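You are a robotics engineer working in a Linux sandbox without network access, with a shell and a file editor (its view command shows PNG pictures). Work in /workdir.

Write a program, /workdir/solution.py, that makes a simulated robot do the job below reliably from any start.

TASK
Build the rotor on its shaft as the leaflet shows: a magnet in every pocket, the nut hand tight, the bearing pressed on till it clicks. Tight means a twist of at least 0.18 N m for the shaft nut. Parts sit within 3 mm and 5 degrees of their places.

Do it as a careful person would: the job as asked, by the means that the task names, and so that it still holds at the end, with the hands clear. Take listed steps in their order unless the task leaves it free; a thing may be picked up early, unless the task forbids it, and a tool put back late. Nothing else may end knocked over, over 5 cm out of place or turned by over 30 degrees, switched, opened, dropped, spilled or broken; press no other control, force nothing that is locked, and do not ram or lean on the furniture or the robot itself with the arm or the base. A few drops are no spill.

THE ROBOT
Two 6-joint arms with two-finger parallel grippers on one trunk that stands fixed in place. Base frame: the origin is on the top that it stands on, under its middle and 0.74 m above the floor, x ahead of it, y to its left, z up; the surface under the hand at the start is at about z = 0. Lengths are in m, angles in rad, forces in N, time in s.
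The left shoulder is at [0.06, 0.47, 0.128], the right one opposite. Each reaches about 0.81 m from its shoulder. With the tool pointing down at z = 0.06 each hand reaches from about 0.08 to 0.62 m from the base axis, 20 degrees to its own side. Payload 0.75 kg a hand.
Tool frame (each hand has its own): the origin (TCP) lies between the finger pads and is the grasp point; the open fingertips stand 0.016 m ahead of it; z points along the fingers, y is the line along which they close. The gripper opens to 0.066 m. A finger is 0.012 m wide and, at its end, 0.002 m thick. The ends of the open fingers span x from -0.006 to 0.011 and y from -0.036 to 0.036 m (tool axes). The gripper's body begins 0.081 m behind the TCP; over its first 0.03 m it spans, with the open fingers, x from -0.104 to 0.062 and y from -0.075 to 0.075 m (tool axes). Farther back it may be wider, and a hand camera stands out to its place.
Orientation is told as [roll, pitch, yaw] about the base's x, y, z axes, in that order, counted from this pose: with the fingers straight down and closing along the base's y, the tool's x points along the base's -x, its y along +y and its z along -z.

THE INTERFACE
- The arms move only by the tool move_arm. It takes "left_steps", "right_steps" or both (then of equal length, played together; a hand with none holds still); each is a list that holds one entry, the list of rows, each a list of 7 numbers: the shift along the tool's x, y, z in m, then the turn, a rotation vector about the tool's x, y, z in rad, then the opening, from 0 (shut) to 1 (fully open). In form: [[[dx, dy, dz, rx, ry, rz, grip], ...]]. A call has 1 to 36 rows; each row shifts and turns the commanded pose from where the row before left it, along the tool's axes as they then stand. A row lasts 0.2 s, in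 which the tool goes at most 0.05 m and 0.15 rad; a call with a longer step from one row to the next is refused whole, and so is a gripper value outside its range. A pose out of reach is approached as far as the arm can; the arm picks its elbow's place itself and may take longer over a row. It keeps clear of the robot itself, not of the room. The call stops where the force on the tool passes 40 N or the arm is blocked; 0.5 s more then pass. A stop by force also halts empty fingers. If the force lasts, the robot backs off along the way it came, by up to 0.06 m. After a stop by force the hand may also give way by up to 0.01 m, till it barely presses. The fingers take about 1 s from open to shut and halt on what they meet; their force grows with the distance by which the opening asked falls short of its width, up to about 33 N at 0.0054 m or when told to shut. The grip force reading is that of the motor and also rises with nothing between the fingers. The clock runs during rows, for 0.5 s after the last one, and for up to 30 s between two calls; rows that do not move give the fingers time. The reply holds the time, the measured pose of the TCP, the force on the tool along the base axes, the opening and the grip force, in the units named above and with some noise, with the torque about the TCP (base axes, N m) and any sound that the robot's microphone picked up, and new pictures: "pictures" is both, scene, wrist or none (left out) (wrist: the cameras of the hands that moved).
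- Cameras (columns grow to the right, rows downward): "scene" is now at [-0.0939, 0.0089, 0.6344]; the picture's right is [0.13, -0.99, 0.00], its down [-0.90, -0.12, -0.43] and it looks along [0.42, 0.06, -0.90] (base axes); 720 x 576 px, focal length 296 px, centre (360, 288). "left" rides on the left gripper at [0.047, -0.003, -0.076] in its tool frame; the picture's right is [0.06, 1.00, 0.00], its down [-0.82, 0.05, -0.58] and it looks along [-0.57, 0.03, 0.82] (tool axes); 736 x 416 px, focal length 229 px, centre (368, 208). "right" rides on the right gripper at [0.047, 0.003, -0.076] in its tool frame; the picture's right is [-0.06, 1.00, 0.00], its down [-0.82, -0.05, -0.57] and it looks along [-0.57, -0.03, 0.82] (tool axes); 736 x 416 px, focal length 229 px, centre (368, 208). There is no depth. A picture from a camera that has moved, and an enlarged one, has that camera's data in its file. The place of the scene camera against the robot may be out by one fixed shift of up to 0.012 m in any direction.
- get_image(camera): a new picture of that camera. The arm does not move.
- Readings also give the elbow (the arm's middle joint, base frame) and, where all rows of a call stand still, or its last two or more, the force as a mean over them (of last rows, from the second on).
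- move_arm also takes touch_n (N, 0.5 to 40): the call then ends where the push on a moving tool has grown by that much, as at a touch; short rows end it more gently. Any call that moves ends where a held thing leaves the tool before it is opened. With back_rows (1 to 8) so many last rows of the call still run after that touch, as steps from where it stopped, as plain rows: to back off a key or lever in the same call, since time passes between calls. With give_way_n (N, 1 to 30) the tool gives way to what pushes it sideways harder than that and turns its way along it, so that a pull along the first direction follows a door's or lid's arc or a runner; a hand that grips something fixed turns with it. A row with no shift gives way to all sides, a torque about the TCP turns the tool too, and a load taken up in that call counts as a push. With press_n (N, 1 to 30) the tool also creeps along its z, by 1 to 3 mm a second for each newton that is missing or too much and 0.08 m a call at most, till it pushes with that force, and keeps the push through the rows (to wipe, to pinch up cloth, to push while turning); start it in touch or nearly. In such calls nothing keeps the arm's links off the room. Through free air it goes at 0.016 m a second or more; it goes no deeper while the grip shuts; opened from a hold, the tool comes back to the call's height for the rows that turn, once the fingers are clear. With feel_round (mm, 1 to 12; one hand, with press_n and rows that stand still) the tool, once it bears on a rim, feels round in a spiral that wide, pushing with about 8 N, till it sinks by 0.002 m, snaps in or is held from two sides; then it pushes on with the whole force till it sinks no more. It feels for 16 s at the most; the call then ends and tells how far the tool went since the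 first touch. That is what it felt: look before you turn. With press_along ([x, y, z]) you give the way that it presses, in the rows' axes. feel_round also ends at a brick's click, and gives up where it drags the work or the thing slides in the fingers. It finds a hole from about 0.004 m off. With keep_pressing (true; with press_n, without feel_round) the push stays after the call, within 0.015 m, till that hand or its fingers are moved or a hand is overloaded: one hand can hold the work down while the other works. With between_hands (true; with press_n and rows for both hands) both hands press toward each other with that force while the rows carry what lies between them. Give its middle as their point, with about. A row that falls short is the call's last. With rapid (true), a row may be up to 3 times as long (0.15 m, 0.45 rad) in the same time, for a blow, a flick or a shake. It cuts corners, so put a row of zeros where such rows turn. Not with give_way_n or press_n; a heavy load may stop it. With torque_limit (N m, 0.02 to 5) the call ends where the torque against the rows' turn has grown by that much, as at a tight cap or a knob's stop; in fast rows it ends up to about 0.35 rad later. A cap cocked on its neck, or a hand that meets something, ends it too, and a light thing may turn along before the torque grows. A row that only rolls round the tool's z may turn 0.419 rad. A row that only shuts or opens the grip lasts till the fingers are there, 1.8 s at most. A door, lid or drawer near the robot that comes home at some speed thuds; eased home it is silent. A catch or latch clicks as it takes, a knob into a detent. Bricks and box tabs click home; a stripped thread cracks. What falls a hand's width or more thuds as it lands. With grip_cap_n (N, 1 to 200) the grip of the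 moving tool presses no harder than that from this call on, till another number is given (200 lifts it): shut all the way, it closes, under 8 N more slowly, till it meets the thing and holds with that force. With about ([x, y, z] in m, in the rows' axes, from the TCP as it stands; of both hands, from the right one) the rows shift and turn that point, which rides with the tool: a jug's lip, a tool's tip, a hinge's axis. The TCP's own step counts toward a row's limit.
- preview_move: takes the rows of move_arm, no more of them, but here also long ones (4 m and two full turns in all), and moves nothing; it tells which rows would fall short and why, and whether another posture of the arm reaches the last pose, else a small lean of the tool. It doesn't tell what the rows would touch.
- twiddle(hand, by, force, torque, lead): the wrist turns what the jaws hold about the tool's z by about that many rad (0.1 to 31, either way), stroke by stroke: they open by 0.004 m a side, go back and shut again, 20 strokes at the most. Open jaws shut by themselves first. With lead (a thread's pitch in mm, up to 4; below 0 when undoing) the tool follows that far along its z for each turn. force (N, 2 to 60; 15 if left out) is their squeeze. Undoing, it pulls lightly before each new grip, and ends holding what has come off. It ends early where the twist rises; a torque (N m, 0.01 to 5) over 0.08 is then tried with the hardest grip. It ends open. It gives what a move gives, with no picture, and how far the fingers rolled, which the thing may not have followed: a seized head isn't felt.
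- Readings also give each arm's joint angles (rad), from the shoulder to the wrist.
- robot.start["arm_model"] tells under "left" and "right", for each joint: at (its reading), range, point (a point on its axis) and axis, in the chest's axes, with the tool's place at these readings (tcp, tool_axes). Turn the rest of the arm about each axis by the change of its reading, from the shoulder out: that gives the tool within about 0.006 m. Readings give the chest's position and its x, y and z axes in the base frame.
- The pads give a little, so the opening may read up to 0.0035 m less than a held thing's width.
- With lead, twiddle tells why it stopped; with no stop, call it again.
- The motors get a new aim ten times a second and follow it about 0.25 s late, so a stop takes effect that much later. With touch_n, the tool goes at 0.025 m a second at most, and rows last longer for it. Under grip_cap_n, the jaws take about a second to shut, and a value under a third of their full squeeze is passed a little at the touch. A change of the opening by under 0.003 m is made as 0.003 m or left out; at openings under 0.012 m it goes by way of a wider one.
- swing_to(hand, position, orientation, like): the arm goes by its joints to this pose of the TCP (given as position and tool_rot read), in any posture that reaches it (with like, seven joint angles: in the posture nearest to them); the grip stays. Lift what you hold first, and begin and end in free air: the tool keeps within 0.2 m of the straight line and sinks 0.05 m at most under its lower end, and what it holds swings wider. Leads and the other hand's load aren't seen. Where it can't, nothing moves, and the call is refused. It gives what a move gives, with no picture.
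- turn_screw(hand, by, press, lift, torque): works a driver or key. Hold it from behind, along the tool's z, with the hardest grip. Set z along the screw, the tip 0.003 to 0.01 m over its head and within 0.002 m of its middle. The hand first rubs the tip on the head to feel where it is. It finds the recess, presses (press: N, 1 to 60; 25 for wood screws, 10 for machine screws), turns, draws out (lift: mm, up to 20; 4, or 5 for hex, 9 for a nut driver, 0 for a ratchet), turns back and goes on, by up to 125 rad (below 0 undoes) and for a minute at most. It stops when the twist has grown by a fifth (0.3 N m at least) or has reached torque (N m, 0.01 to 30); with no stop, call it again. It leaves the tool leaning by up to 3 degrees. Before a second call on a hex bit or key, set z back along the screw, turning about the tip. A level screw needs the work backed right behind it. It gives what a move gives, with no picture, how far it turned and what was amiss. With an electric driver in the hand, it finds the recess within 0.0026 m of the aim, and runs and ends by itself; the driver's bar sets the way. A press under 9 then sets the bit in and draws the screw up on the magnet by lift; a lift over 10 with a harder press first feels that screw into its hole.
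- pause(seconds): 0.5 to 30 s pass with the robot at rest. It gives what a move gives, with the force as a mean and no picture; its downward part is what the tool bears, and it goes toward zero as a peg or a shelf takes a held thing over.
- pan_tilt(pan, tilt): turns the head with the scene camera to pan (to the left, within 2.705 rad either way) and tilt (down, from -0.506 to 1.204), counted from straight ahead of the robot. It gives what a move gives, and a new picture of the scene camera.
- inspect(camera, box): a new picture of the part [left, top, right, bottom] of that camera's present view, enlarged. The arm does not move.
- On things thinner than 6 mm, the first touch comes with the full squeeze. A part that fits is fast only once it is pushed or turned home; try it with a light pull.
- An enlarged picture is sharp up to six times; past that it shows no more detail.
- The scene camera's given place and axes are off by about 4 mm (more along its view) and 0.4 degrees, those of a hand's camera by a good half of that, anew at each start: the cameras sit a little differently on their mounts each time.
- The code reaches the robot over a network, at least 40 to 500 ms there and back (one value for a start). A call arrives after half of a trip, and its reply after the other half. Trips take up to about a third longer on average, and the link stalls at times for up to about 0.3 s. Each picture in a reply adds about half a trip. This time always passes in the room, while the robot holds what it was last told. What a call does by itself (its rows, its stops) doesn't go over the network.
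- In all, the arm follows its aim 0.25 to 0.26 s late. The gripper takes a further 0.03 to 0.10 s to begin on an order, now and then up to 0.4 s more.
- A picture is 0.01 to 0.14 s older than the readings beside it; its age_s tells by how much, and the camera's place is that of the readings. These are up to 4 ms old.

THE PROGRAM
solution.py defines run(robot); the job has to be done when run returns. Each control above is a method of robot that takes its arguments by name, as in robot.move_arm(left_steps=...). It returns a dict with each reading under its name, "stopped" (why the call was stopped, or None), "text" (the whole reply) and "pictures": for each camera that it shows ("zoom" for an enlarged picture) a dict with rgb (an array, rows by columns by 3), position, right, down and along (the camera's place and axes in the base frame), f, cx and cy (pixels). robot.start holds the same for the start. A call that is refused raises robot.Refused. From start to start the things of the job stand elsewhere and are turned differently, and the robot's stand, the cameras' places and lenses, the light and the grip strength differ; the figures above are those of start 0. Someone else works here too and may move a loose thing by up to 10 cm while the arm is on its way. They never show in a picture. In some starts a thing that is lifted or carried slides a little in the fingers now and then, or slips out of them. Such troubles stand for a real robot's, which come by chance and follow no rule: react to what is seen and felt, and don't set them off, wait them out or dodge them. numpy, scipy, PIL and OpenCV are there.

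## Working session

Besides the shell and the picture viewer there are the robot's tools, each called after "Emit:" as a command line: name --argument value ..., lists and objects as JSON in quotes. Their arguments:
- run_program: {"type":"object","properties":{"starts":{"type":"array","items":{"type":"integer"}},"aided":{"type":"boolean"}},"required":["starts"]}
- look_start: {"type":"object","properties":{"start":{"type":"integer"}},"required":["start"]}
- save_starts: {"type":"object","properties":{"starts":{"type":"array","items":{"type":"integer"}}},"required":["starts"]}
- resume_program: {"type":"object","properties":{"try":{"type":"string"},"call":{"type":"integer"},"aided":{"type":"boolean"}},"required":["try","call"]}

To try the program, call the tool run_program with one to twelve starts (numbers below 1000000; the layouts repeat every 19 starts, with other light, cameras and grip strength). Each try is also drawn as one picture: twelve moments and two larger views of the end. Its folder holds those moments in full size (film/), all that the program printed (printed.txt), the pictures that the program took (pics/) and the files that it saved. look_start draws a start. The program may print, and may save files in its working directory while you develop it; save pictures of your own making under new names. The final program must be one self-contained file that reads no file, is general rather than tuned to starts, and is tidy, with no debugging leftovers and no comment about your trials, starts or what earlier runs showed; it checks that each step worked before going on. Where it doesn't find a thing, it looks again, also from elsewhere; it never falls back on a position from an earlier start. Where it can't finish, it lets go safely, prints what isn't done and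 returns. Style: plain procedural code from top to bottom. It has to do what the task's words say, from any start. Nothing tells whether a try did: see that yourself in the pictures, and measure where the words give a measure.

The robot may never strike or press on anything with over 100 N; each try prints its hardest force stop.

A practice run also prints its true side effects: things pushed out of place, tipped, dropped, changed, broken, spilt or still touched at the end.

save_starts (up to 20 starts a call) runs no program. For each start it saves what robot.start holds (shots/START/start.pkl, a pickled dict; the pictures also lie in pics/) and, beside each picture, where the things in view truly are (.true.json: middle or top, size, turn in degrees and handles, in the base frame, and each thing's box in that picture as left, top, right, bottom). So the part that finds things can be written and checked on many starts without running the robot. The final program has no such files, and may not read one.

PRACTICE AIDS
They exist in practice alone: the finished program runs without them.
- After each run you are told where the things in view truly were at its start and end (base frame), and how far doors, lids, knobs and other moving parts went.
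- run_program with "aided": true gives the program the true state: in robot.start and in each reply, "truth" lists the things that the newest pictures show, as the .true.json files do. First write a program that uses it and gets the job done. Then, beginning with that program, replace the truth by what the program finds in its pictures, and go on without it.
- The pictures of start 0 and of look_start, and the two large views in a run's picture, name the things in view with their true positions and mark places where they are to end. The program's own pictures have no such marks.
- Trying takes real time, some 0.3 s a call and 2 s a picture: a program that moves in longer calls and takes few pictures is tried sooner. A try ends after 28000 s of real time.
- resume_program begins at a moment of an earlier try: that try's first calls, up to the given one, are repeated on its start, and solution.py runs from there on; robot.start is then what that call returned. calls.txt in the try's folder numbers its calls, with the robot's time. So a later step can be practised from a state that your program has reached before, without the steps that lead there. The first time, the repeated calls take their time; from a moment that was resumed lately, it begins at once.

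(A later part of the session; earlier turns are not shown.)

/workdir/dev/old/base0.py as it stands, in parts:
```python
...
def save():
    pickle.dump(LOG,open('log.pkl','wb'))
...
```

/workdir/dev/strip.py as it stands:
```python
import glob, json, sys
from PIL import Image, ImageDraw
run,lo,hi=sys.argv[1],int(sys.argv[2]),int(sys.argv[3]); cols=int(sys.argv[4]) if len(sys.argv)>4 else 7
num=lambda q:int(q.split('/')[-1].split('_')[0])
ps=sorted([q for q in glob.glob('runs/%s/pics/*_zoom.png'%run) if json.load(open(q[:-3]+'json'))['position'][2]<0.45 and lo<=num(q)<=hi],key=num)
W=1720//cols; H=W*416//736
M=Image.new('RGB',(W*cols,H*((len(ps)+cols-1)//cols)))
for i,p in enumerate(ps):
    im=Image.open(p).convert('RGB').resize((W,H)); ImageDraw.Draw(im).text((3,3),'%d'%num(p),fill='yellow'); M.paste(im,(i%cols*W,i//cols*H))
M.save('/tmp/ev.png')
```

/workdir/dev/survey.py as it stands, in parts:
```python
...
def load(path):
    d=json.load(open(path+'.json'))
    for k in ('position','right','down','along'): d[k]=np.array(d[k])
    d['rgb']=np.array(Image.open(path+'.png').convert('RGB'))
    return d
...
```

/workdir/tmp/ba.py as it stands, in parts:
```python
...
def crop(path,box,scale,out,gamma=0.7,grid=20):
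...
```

View /tmp/pockets.png

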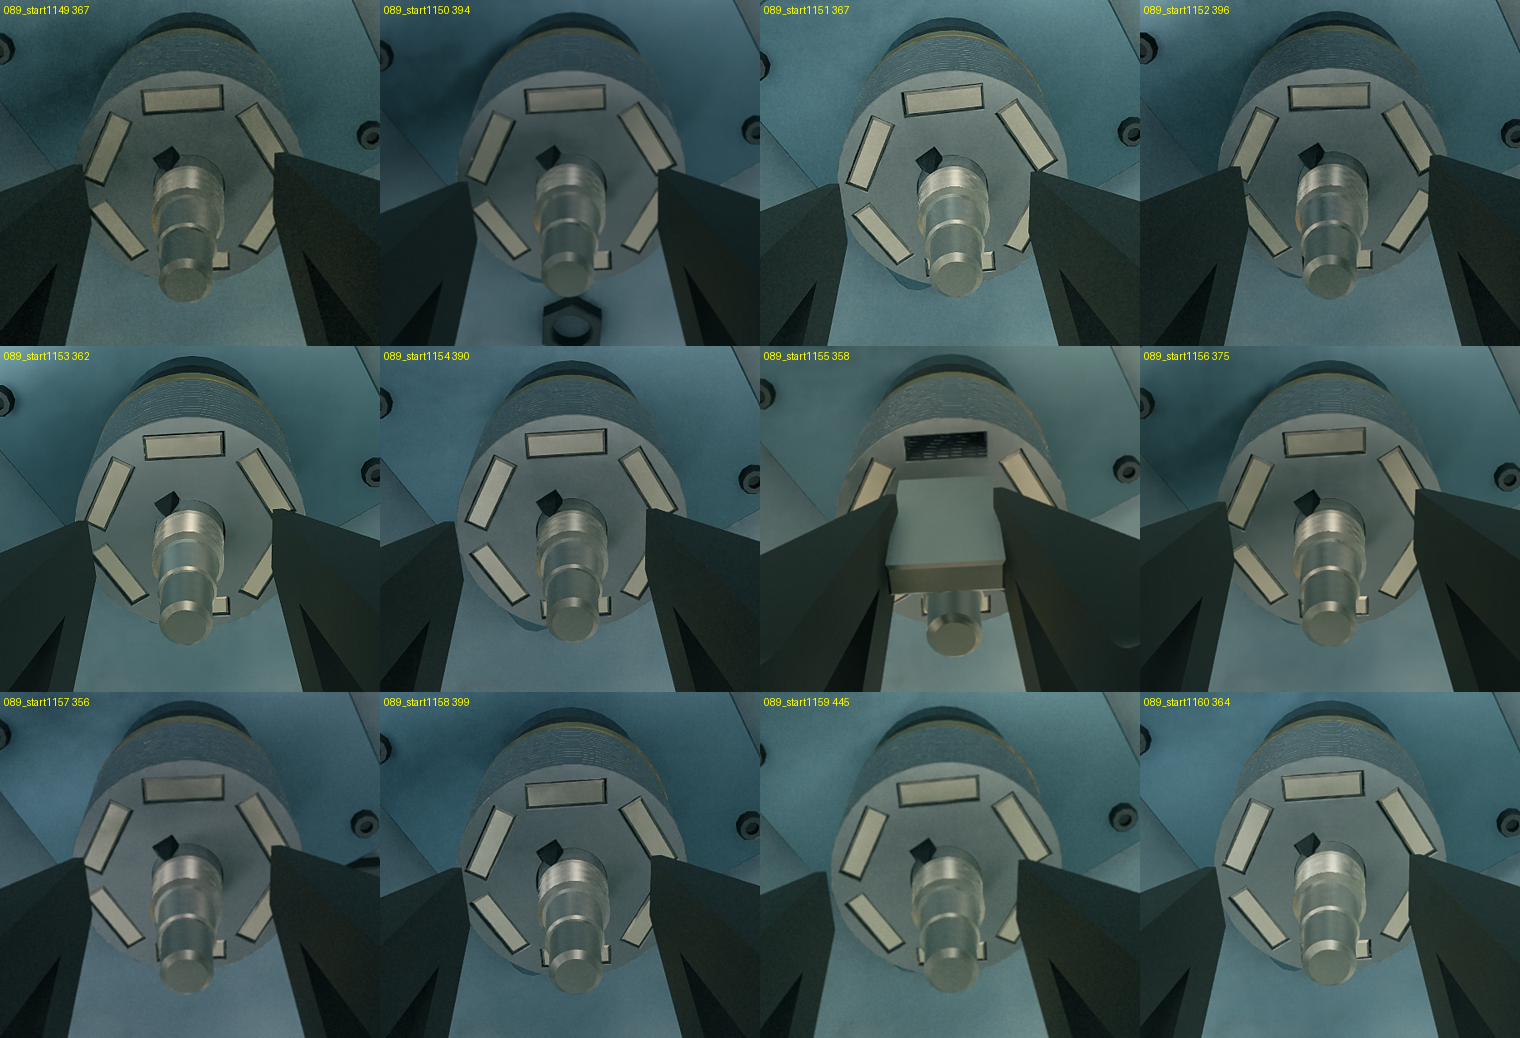

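View /tmp/ends.png

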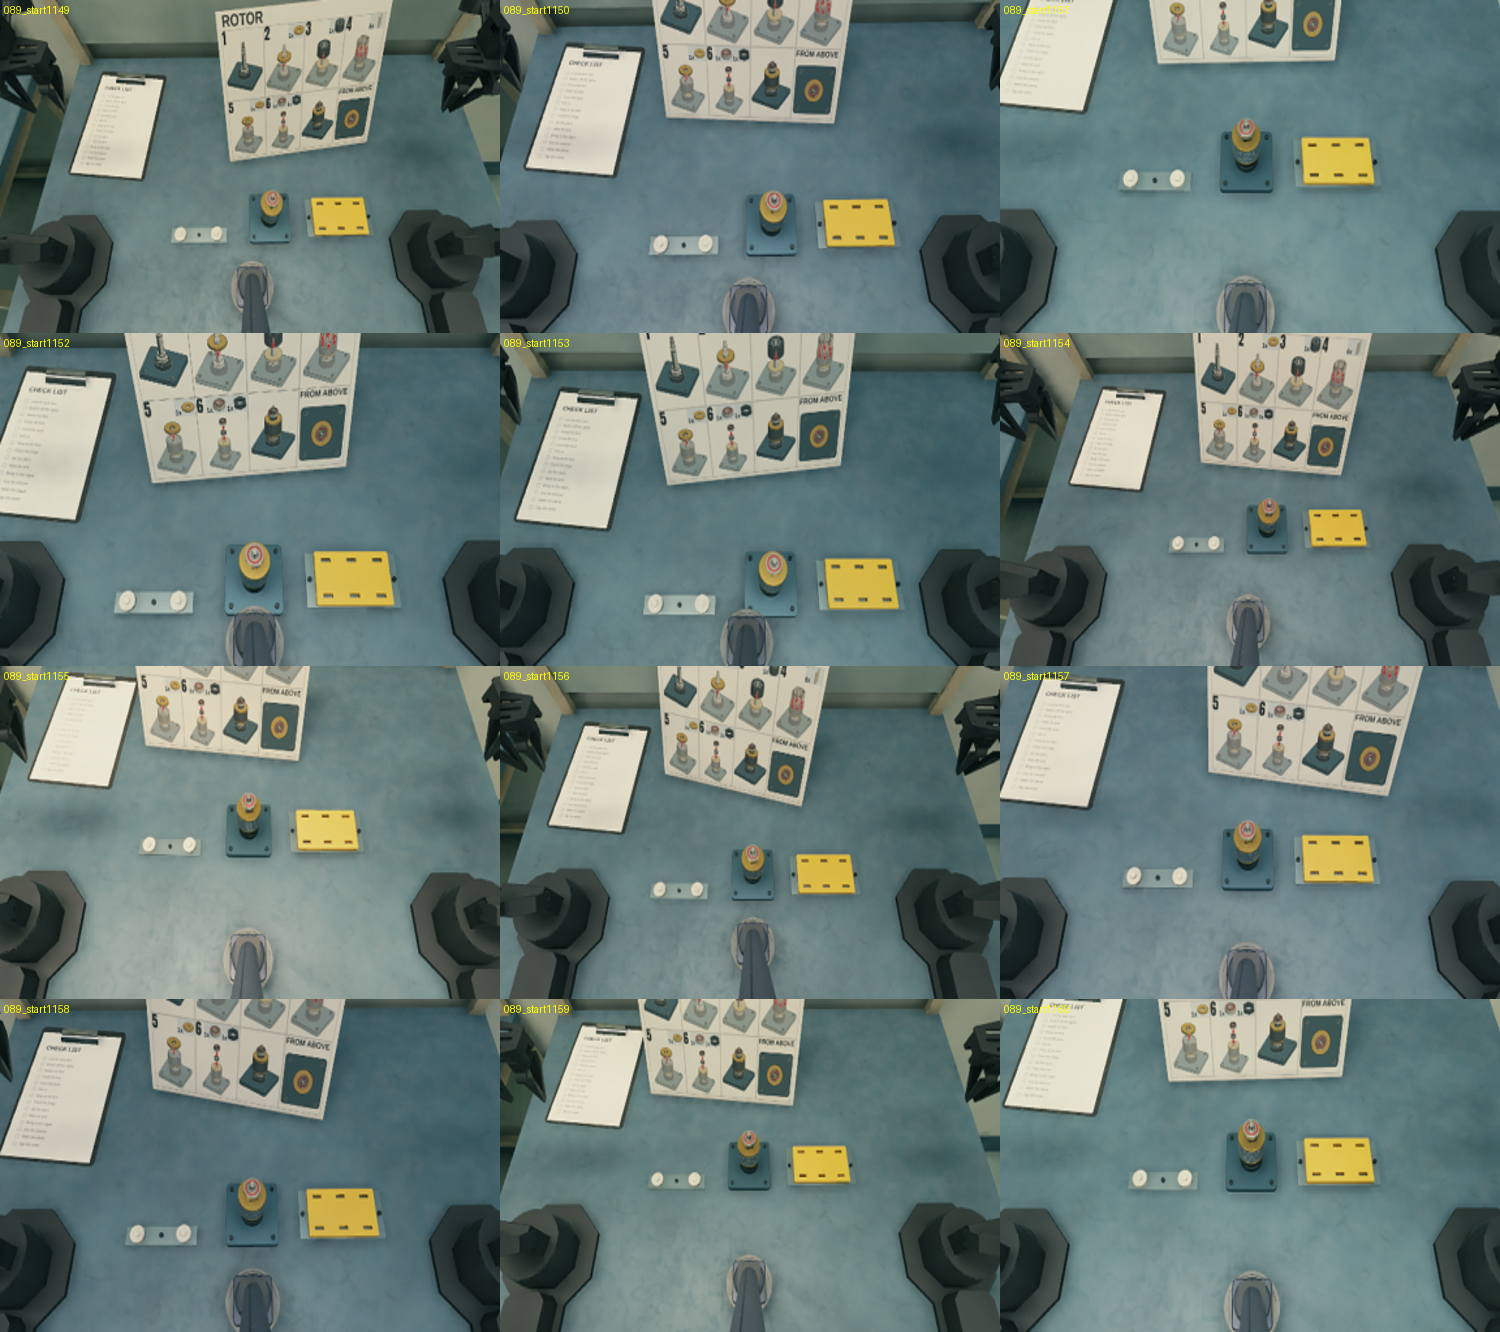

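```bash
cd /workdir && python3 dev/strip.py 089_start1155 358 378 5; cp /tmp/ev.png /tmp/ev1155.png; python3 - <<'E'
import glob, json
from PIL import Image, ImageDraw
num=lambda q:int(q.split('/')[-1].split('_')[0])
rows=[]
for r in sorted(glob.glob('runs/08[89]_*')):
    ps=sorted([q for q in glob.glob(r+'/pics/*_zoom.png') if json.load(open(q[:-3]+'json'))['position'][2]<0.45],key=num)
    sc=sorted([q for q in glob.glob(r+'/pics/*_scene.png') if num(q)>num(ps[0])],key=num)
    for s in sc[::2]:
        rows.append((r[5:],[q for q in ps if num(q)<num(s)][-5:],s,[q for q in ps if num(q)>num(s)][:1]))
W,H=250,141
M=Image.new('RGB',(W*7,H*len(rows)))
for i,(r,ps,sc,after) in enumerate(rows):
    for k,p in enumerate(ps+[None]+after):
        im=Image.open(sc).convert('RGB').crop((190,200,540,398)).resize((W,H)) if p is None else Image.open(p).convert('RGB').resize((W,H))
        ImageDraw.Draw(im).text((3,3),'%s %d'%(r[9:],num(p or sc)),fill='yellow'); M.paste(im,(k*W,i*H))
M.save('/tmp/ev.png'); print(len(rows))
E
```

```text
9
```

View /tmp/ev1155.png

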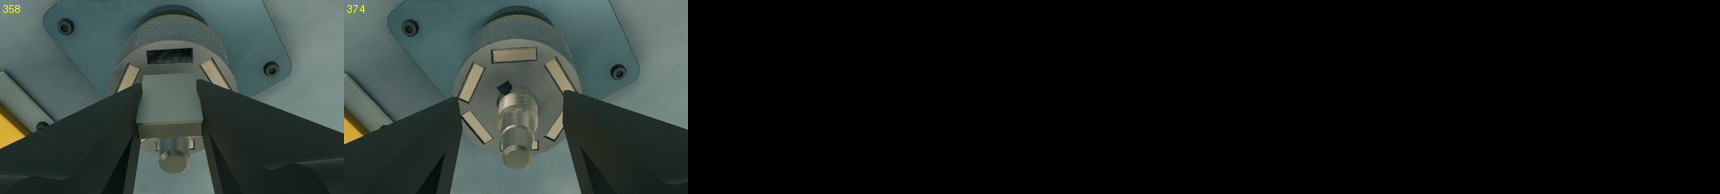

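View /tmp/ev.png

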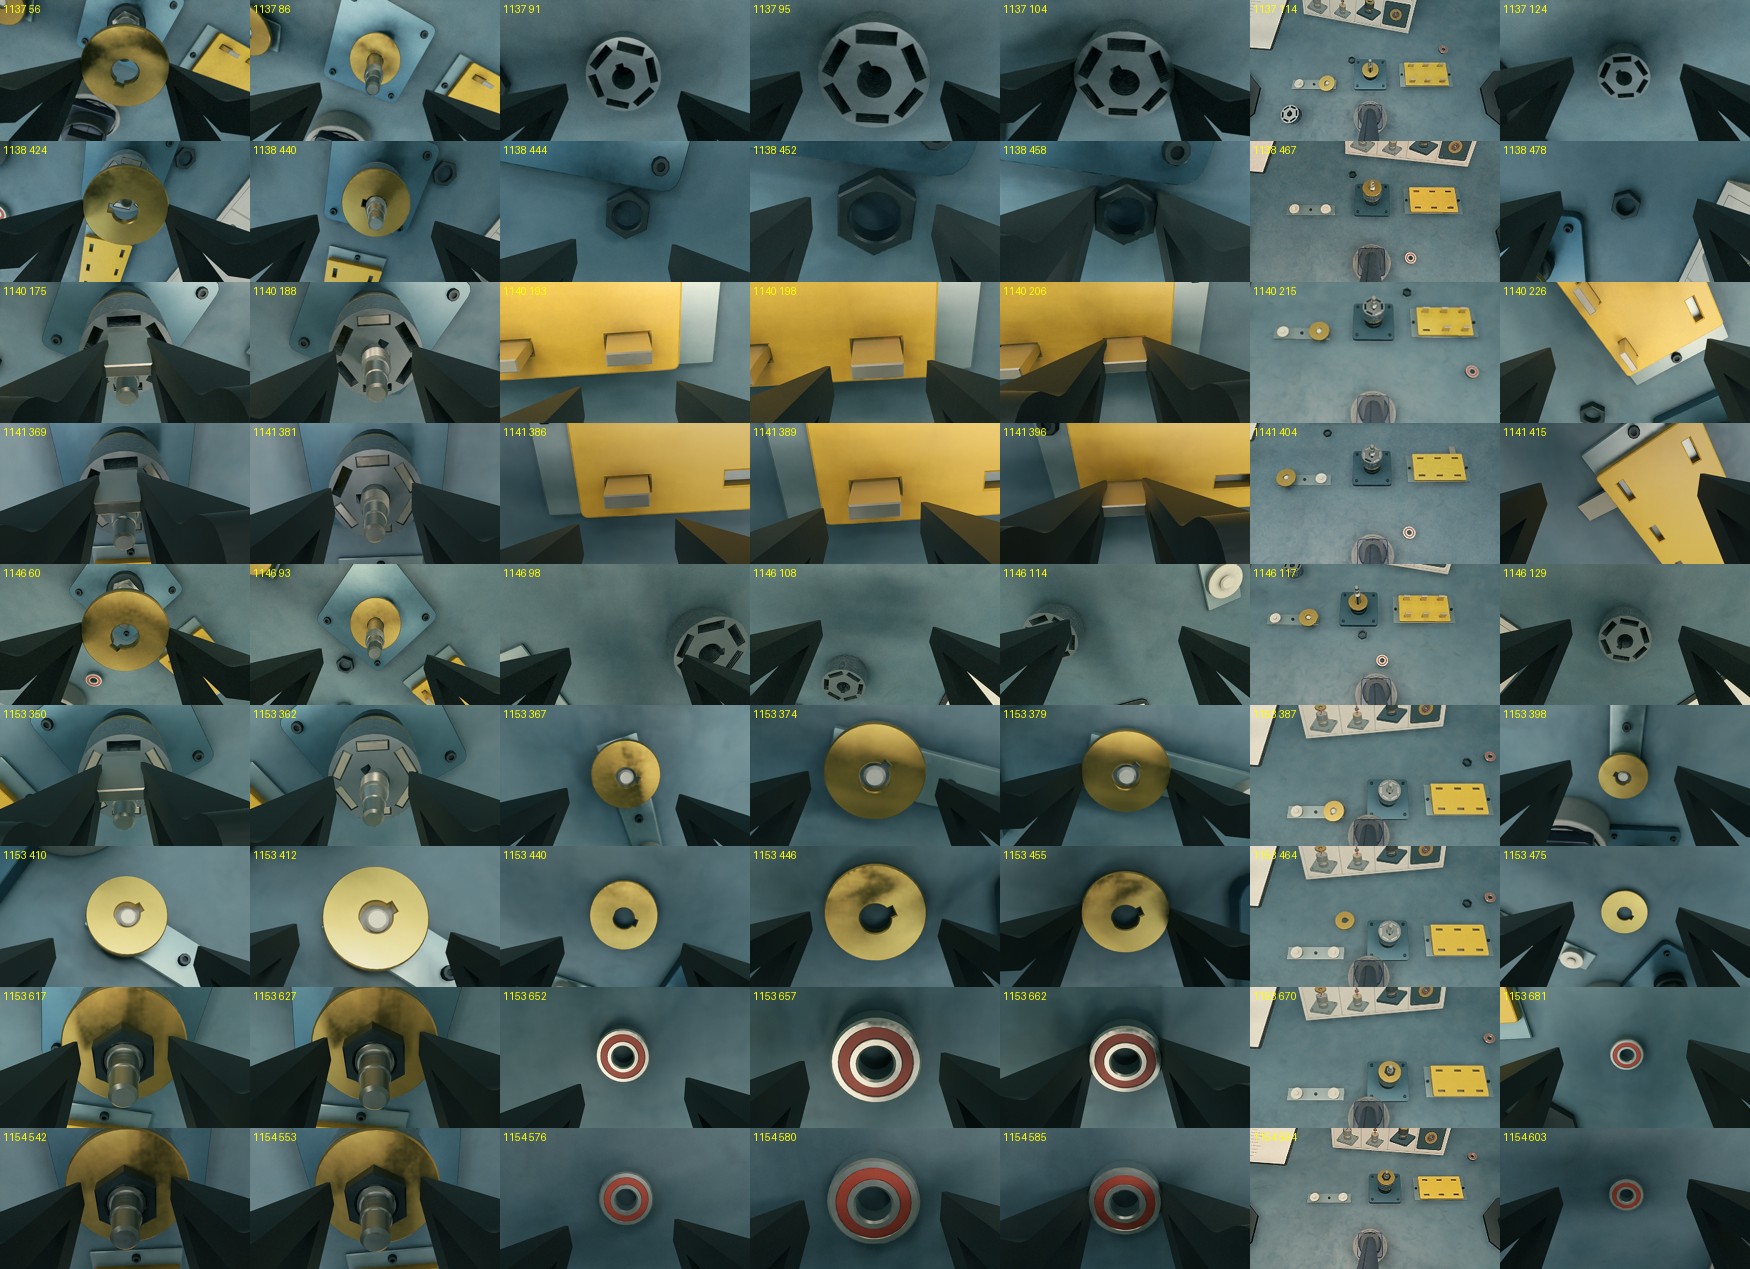

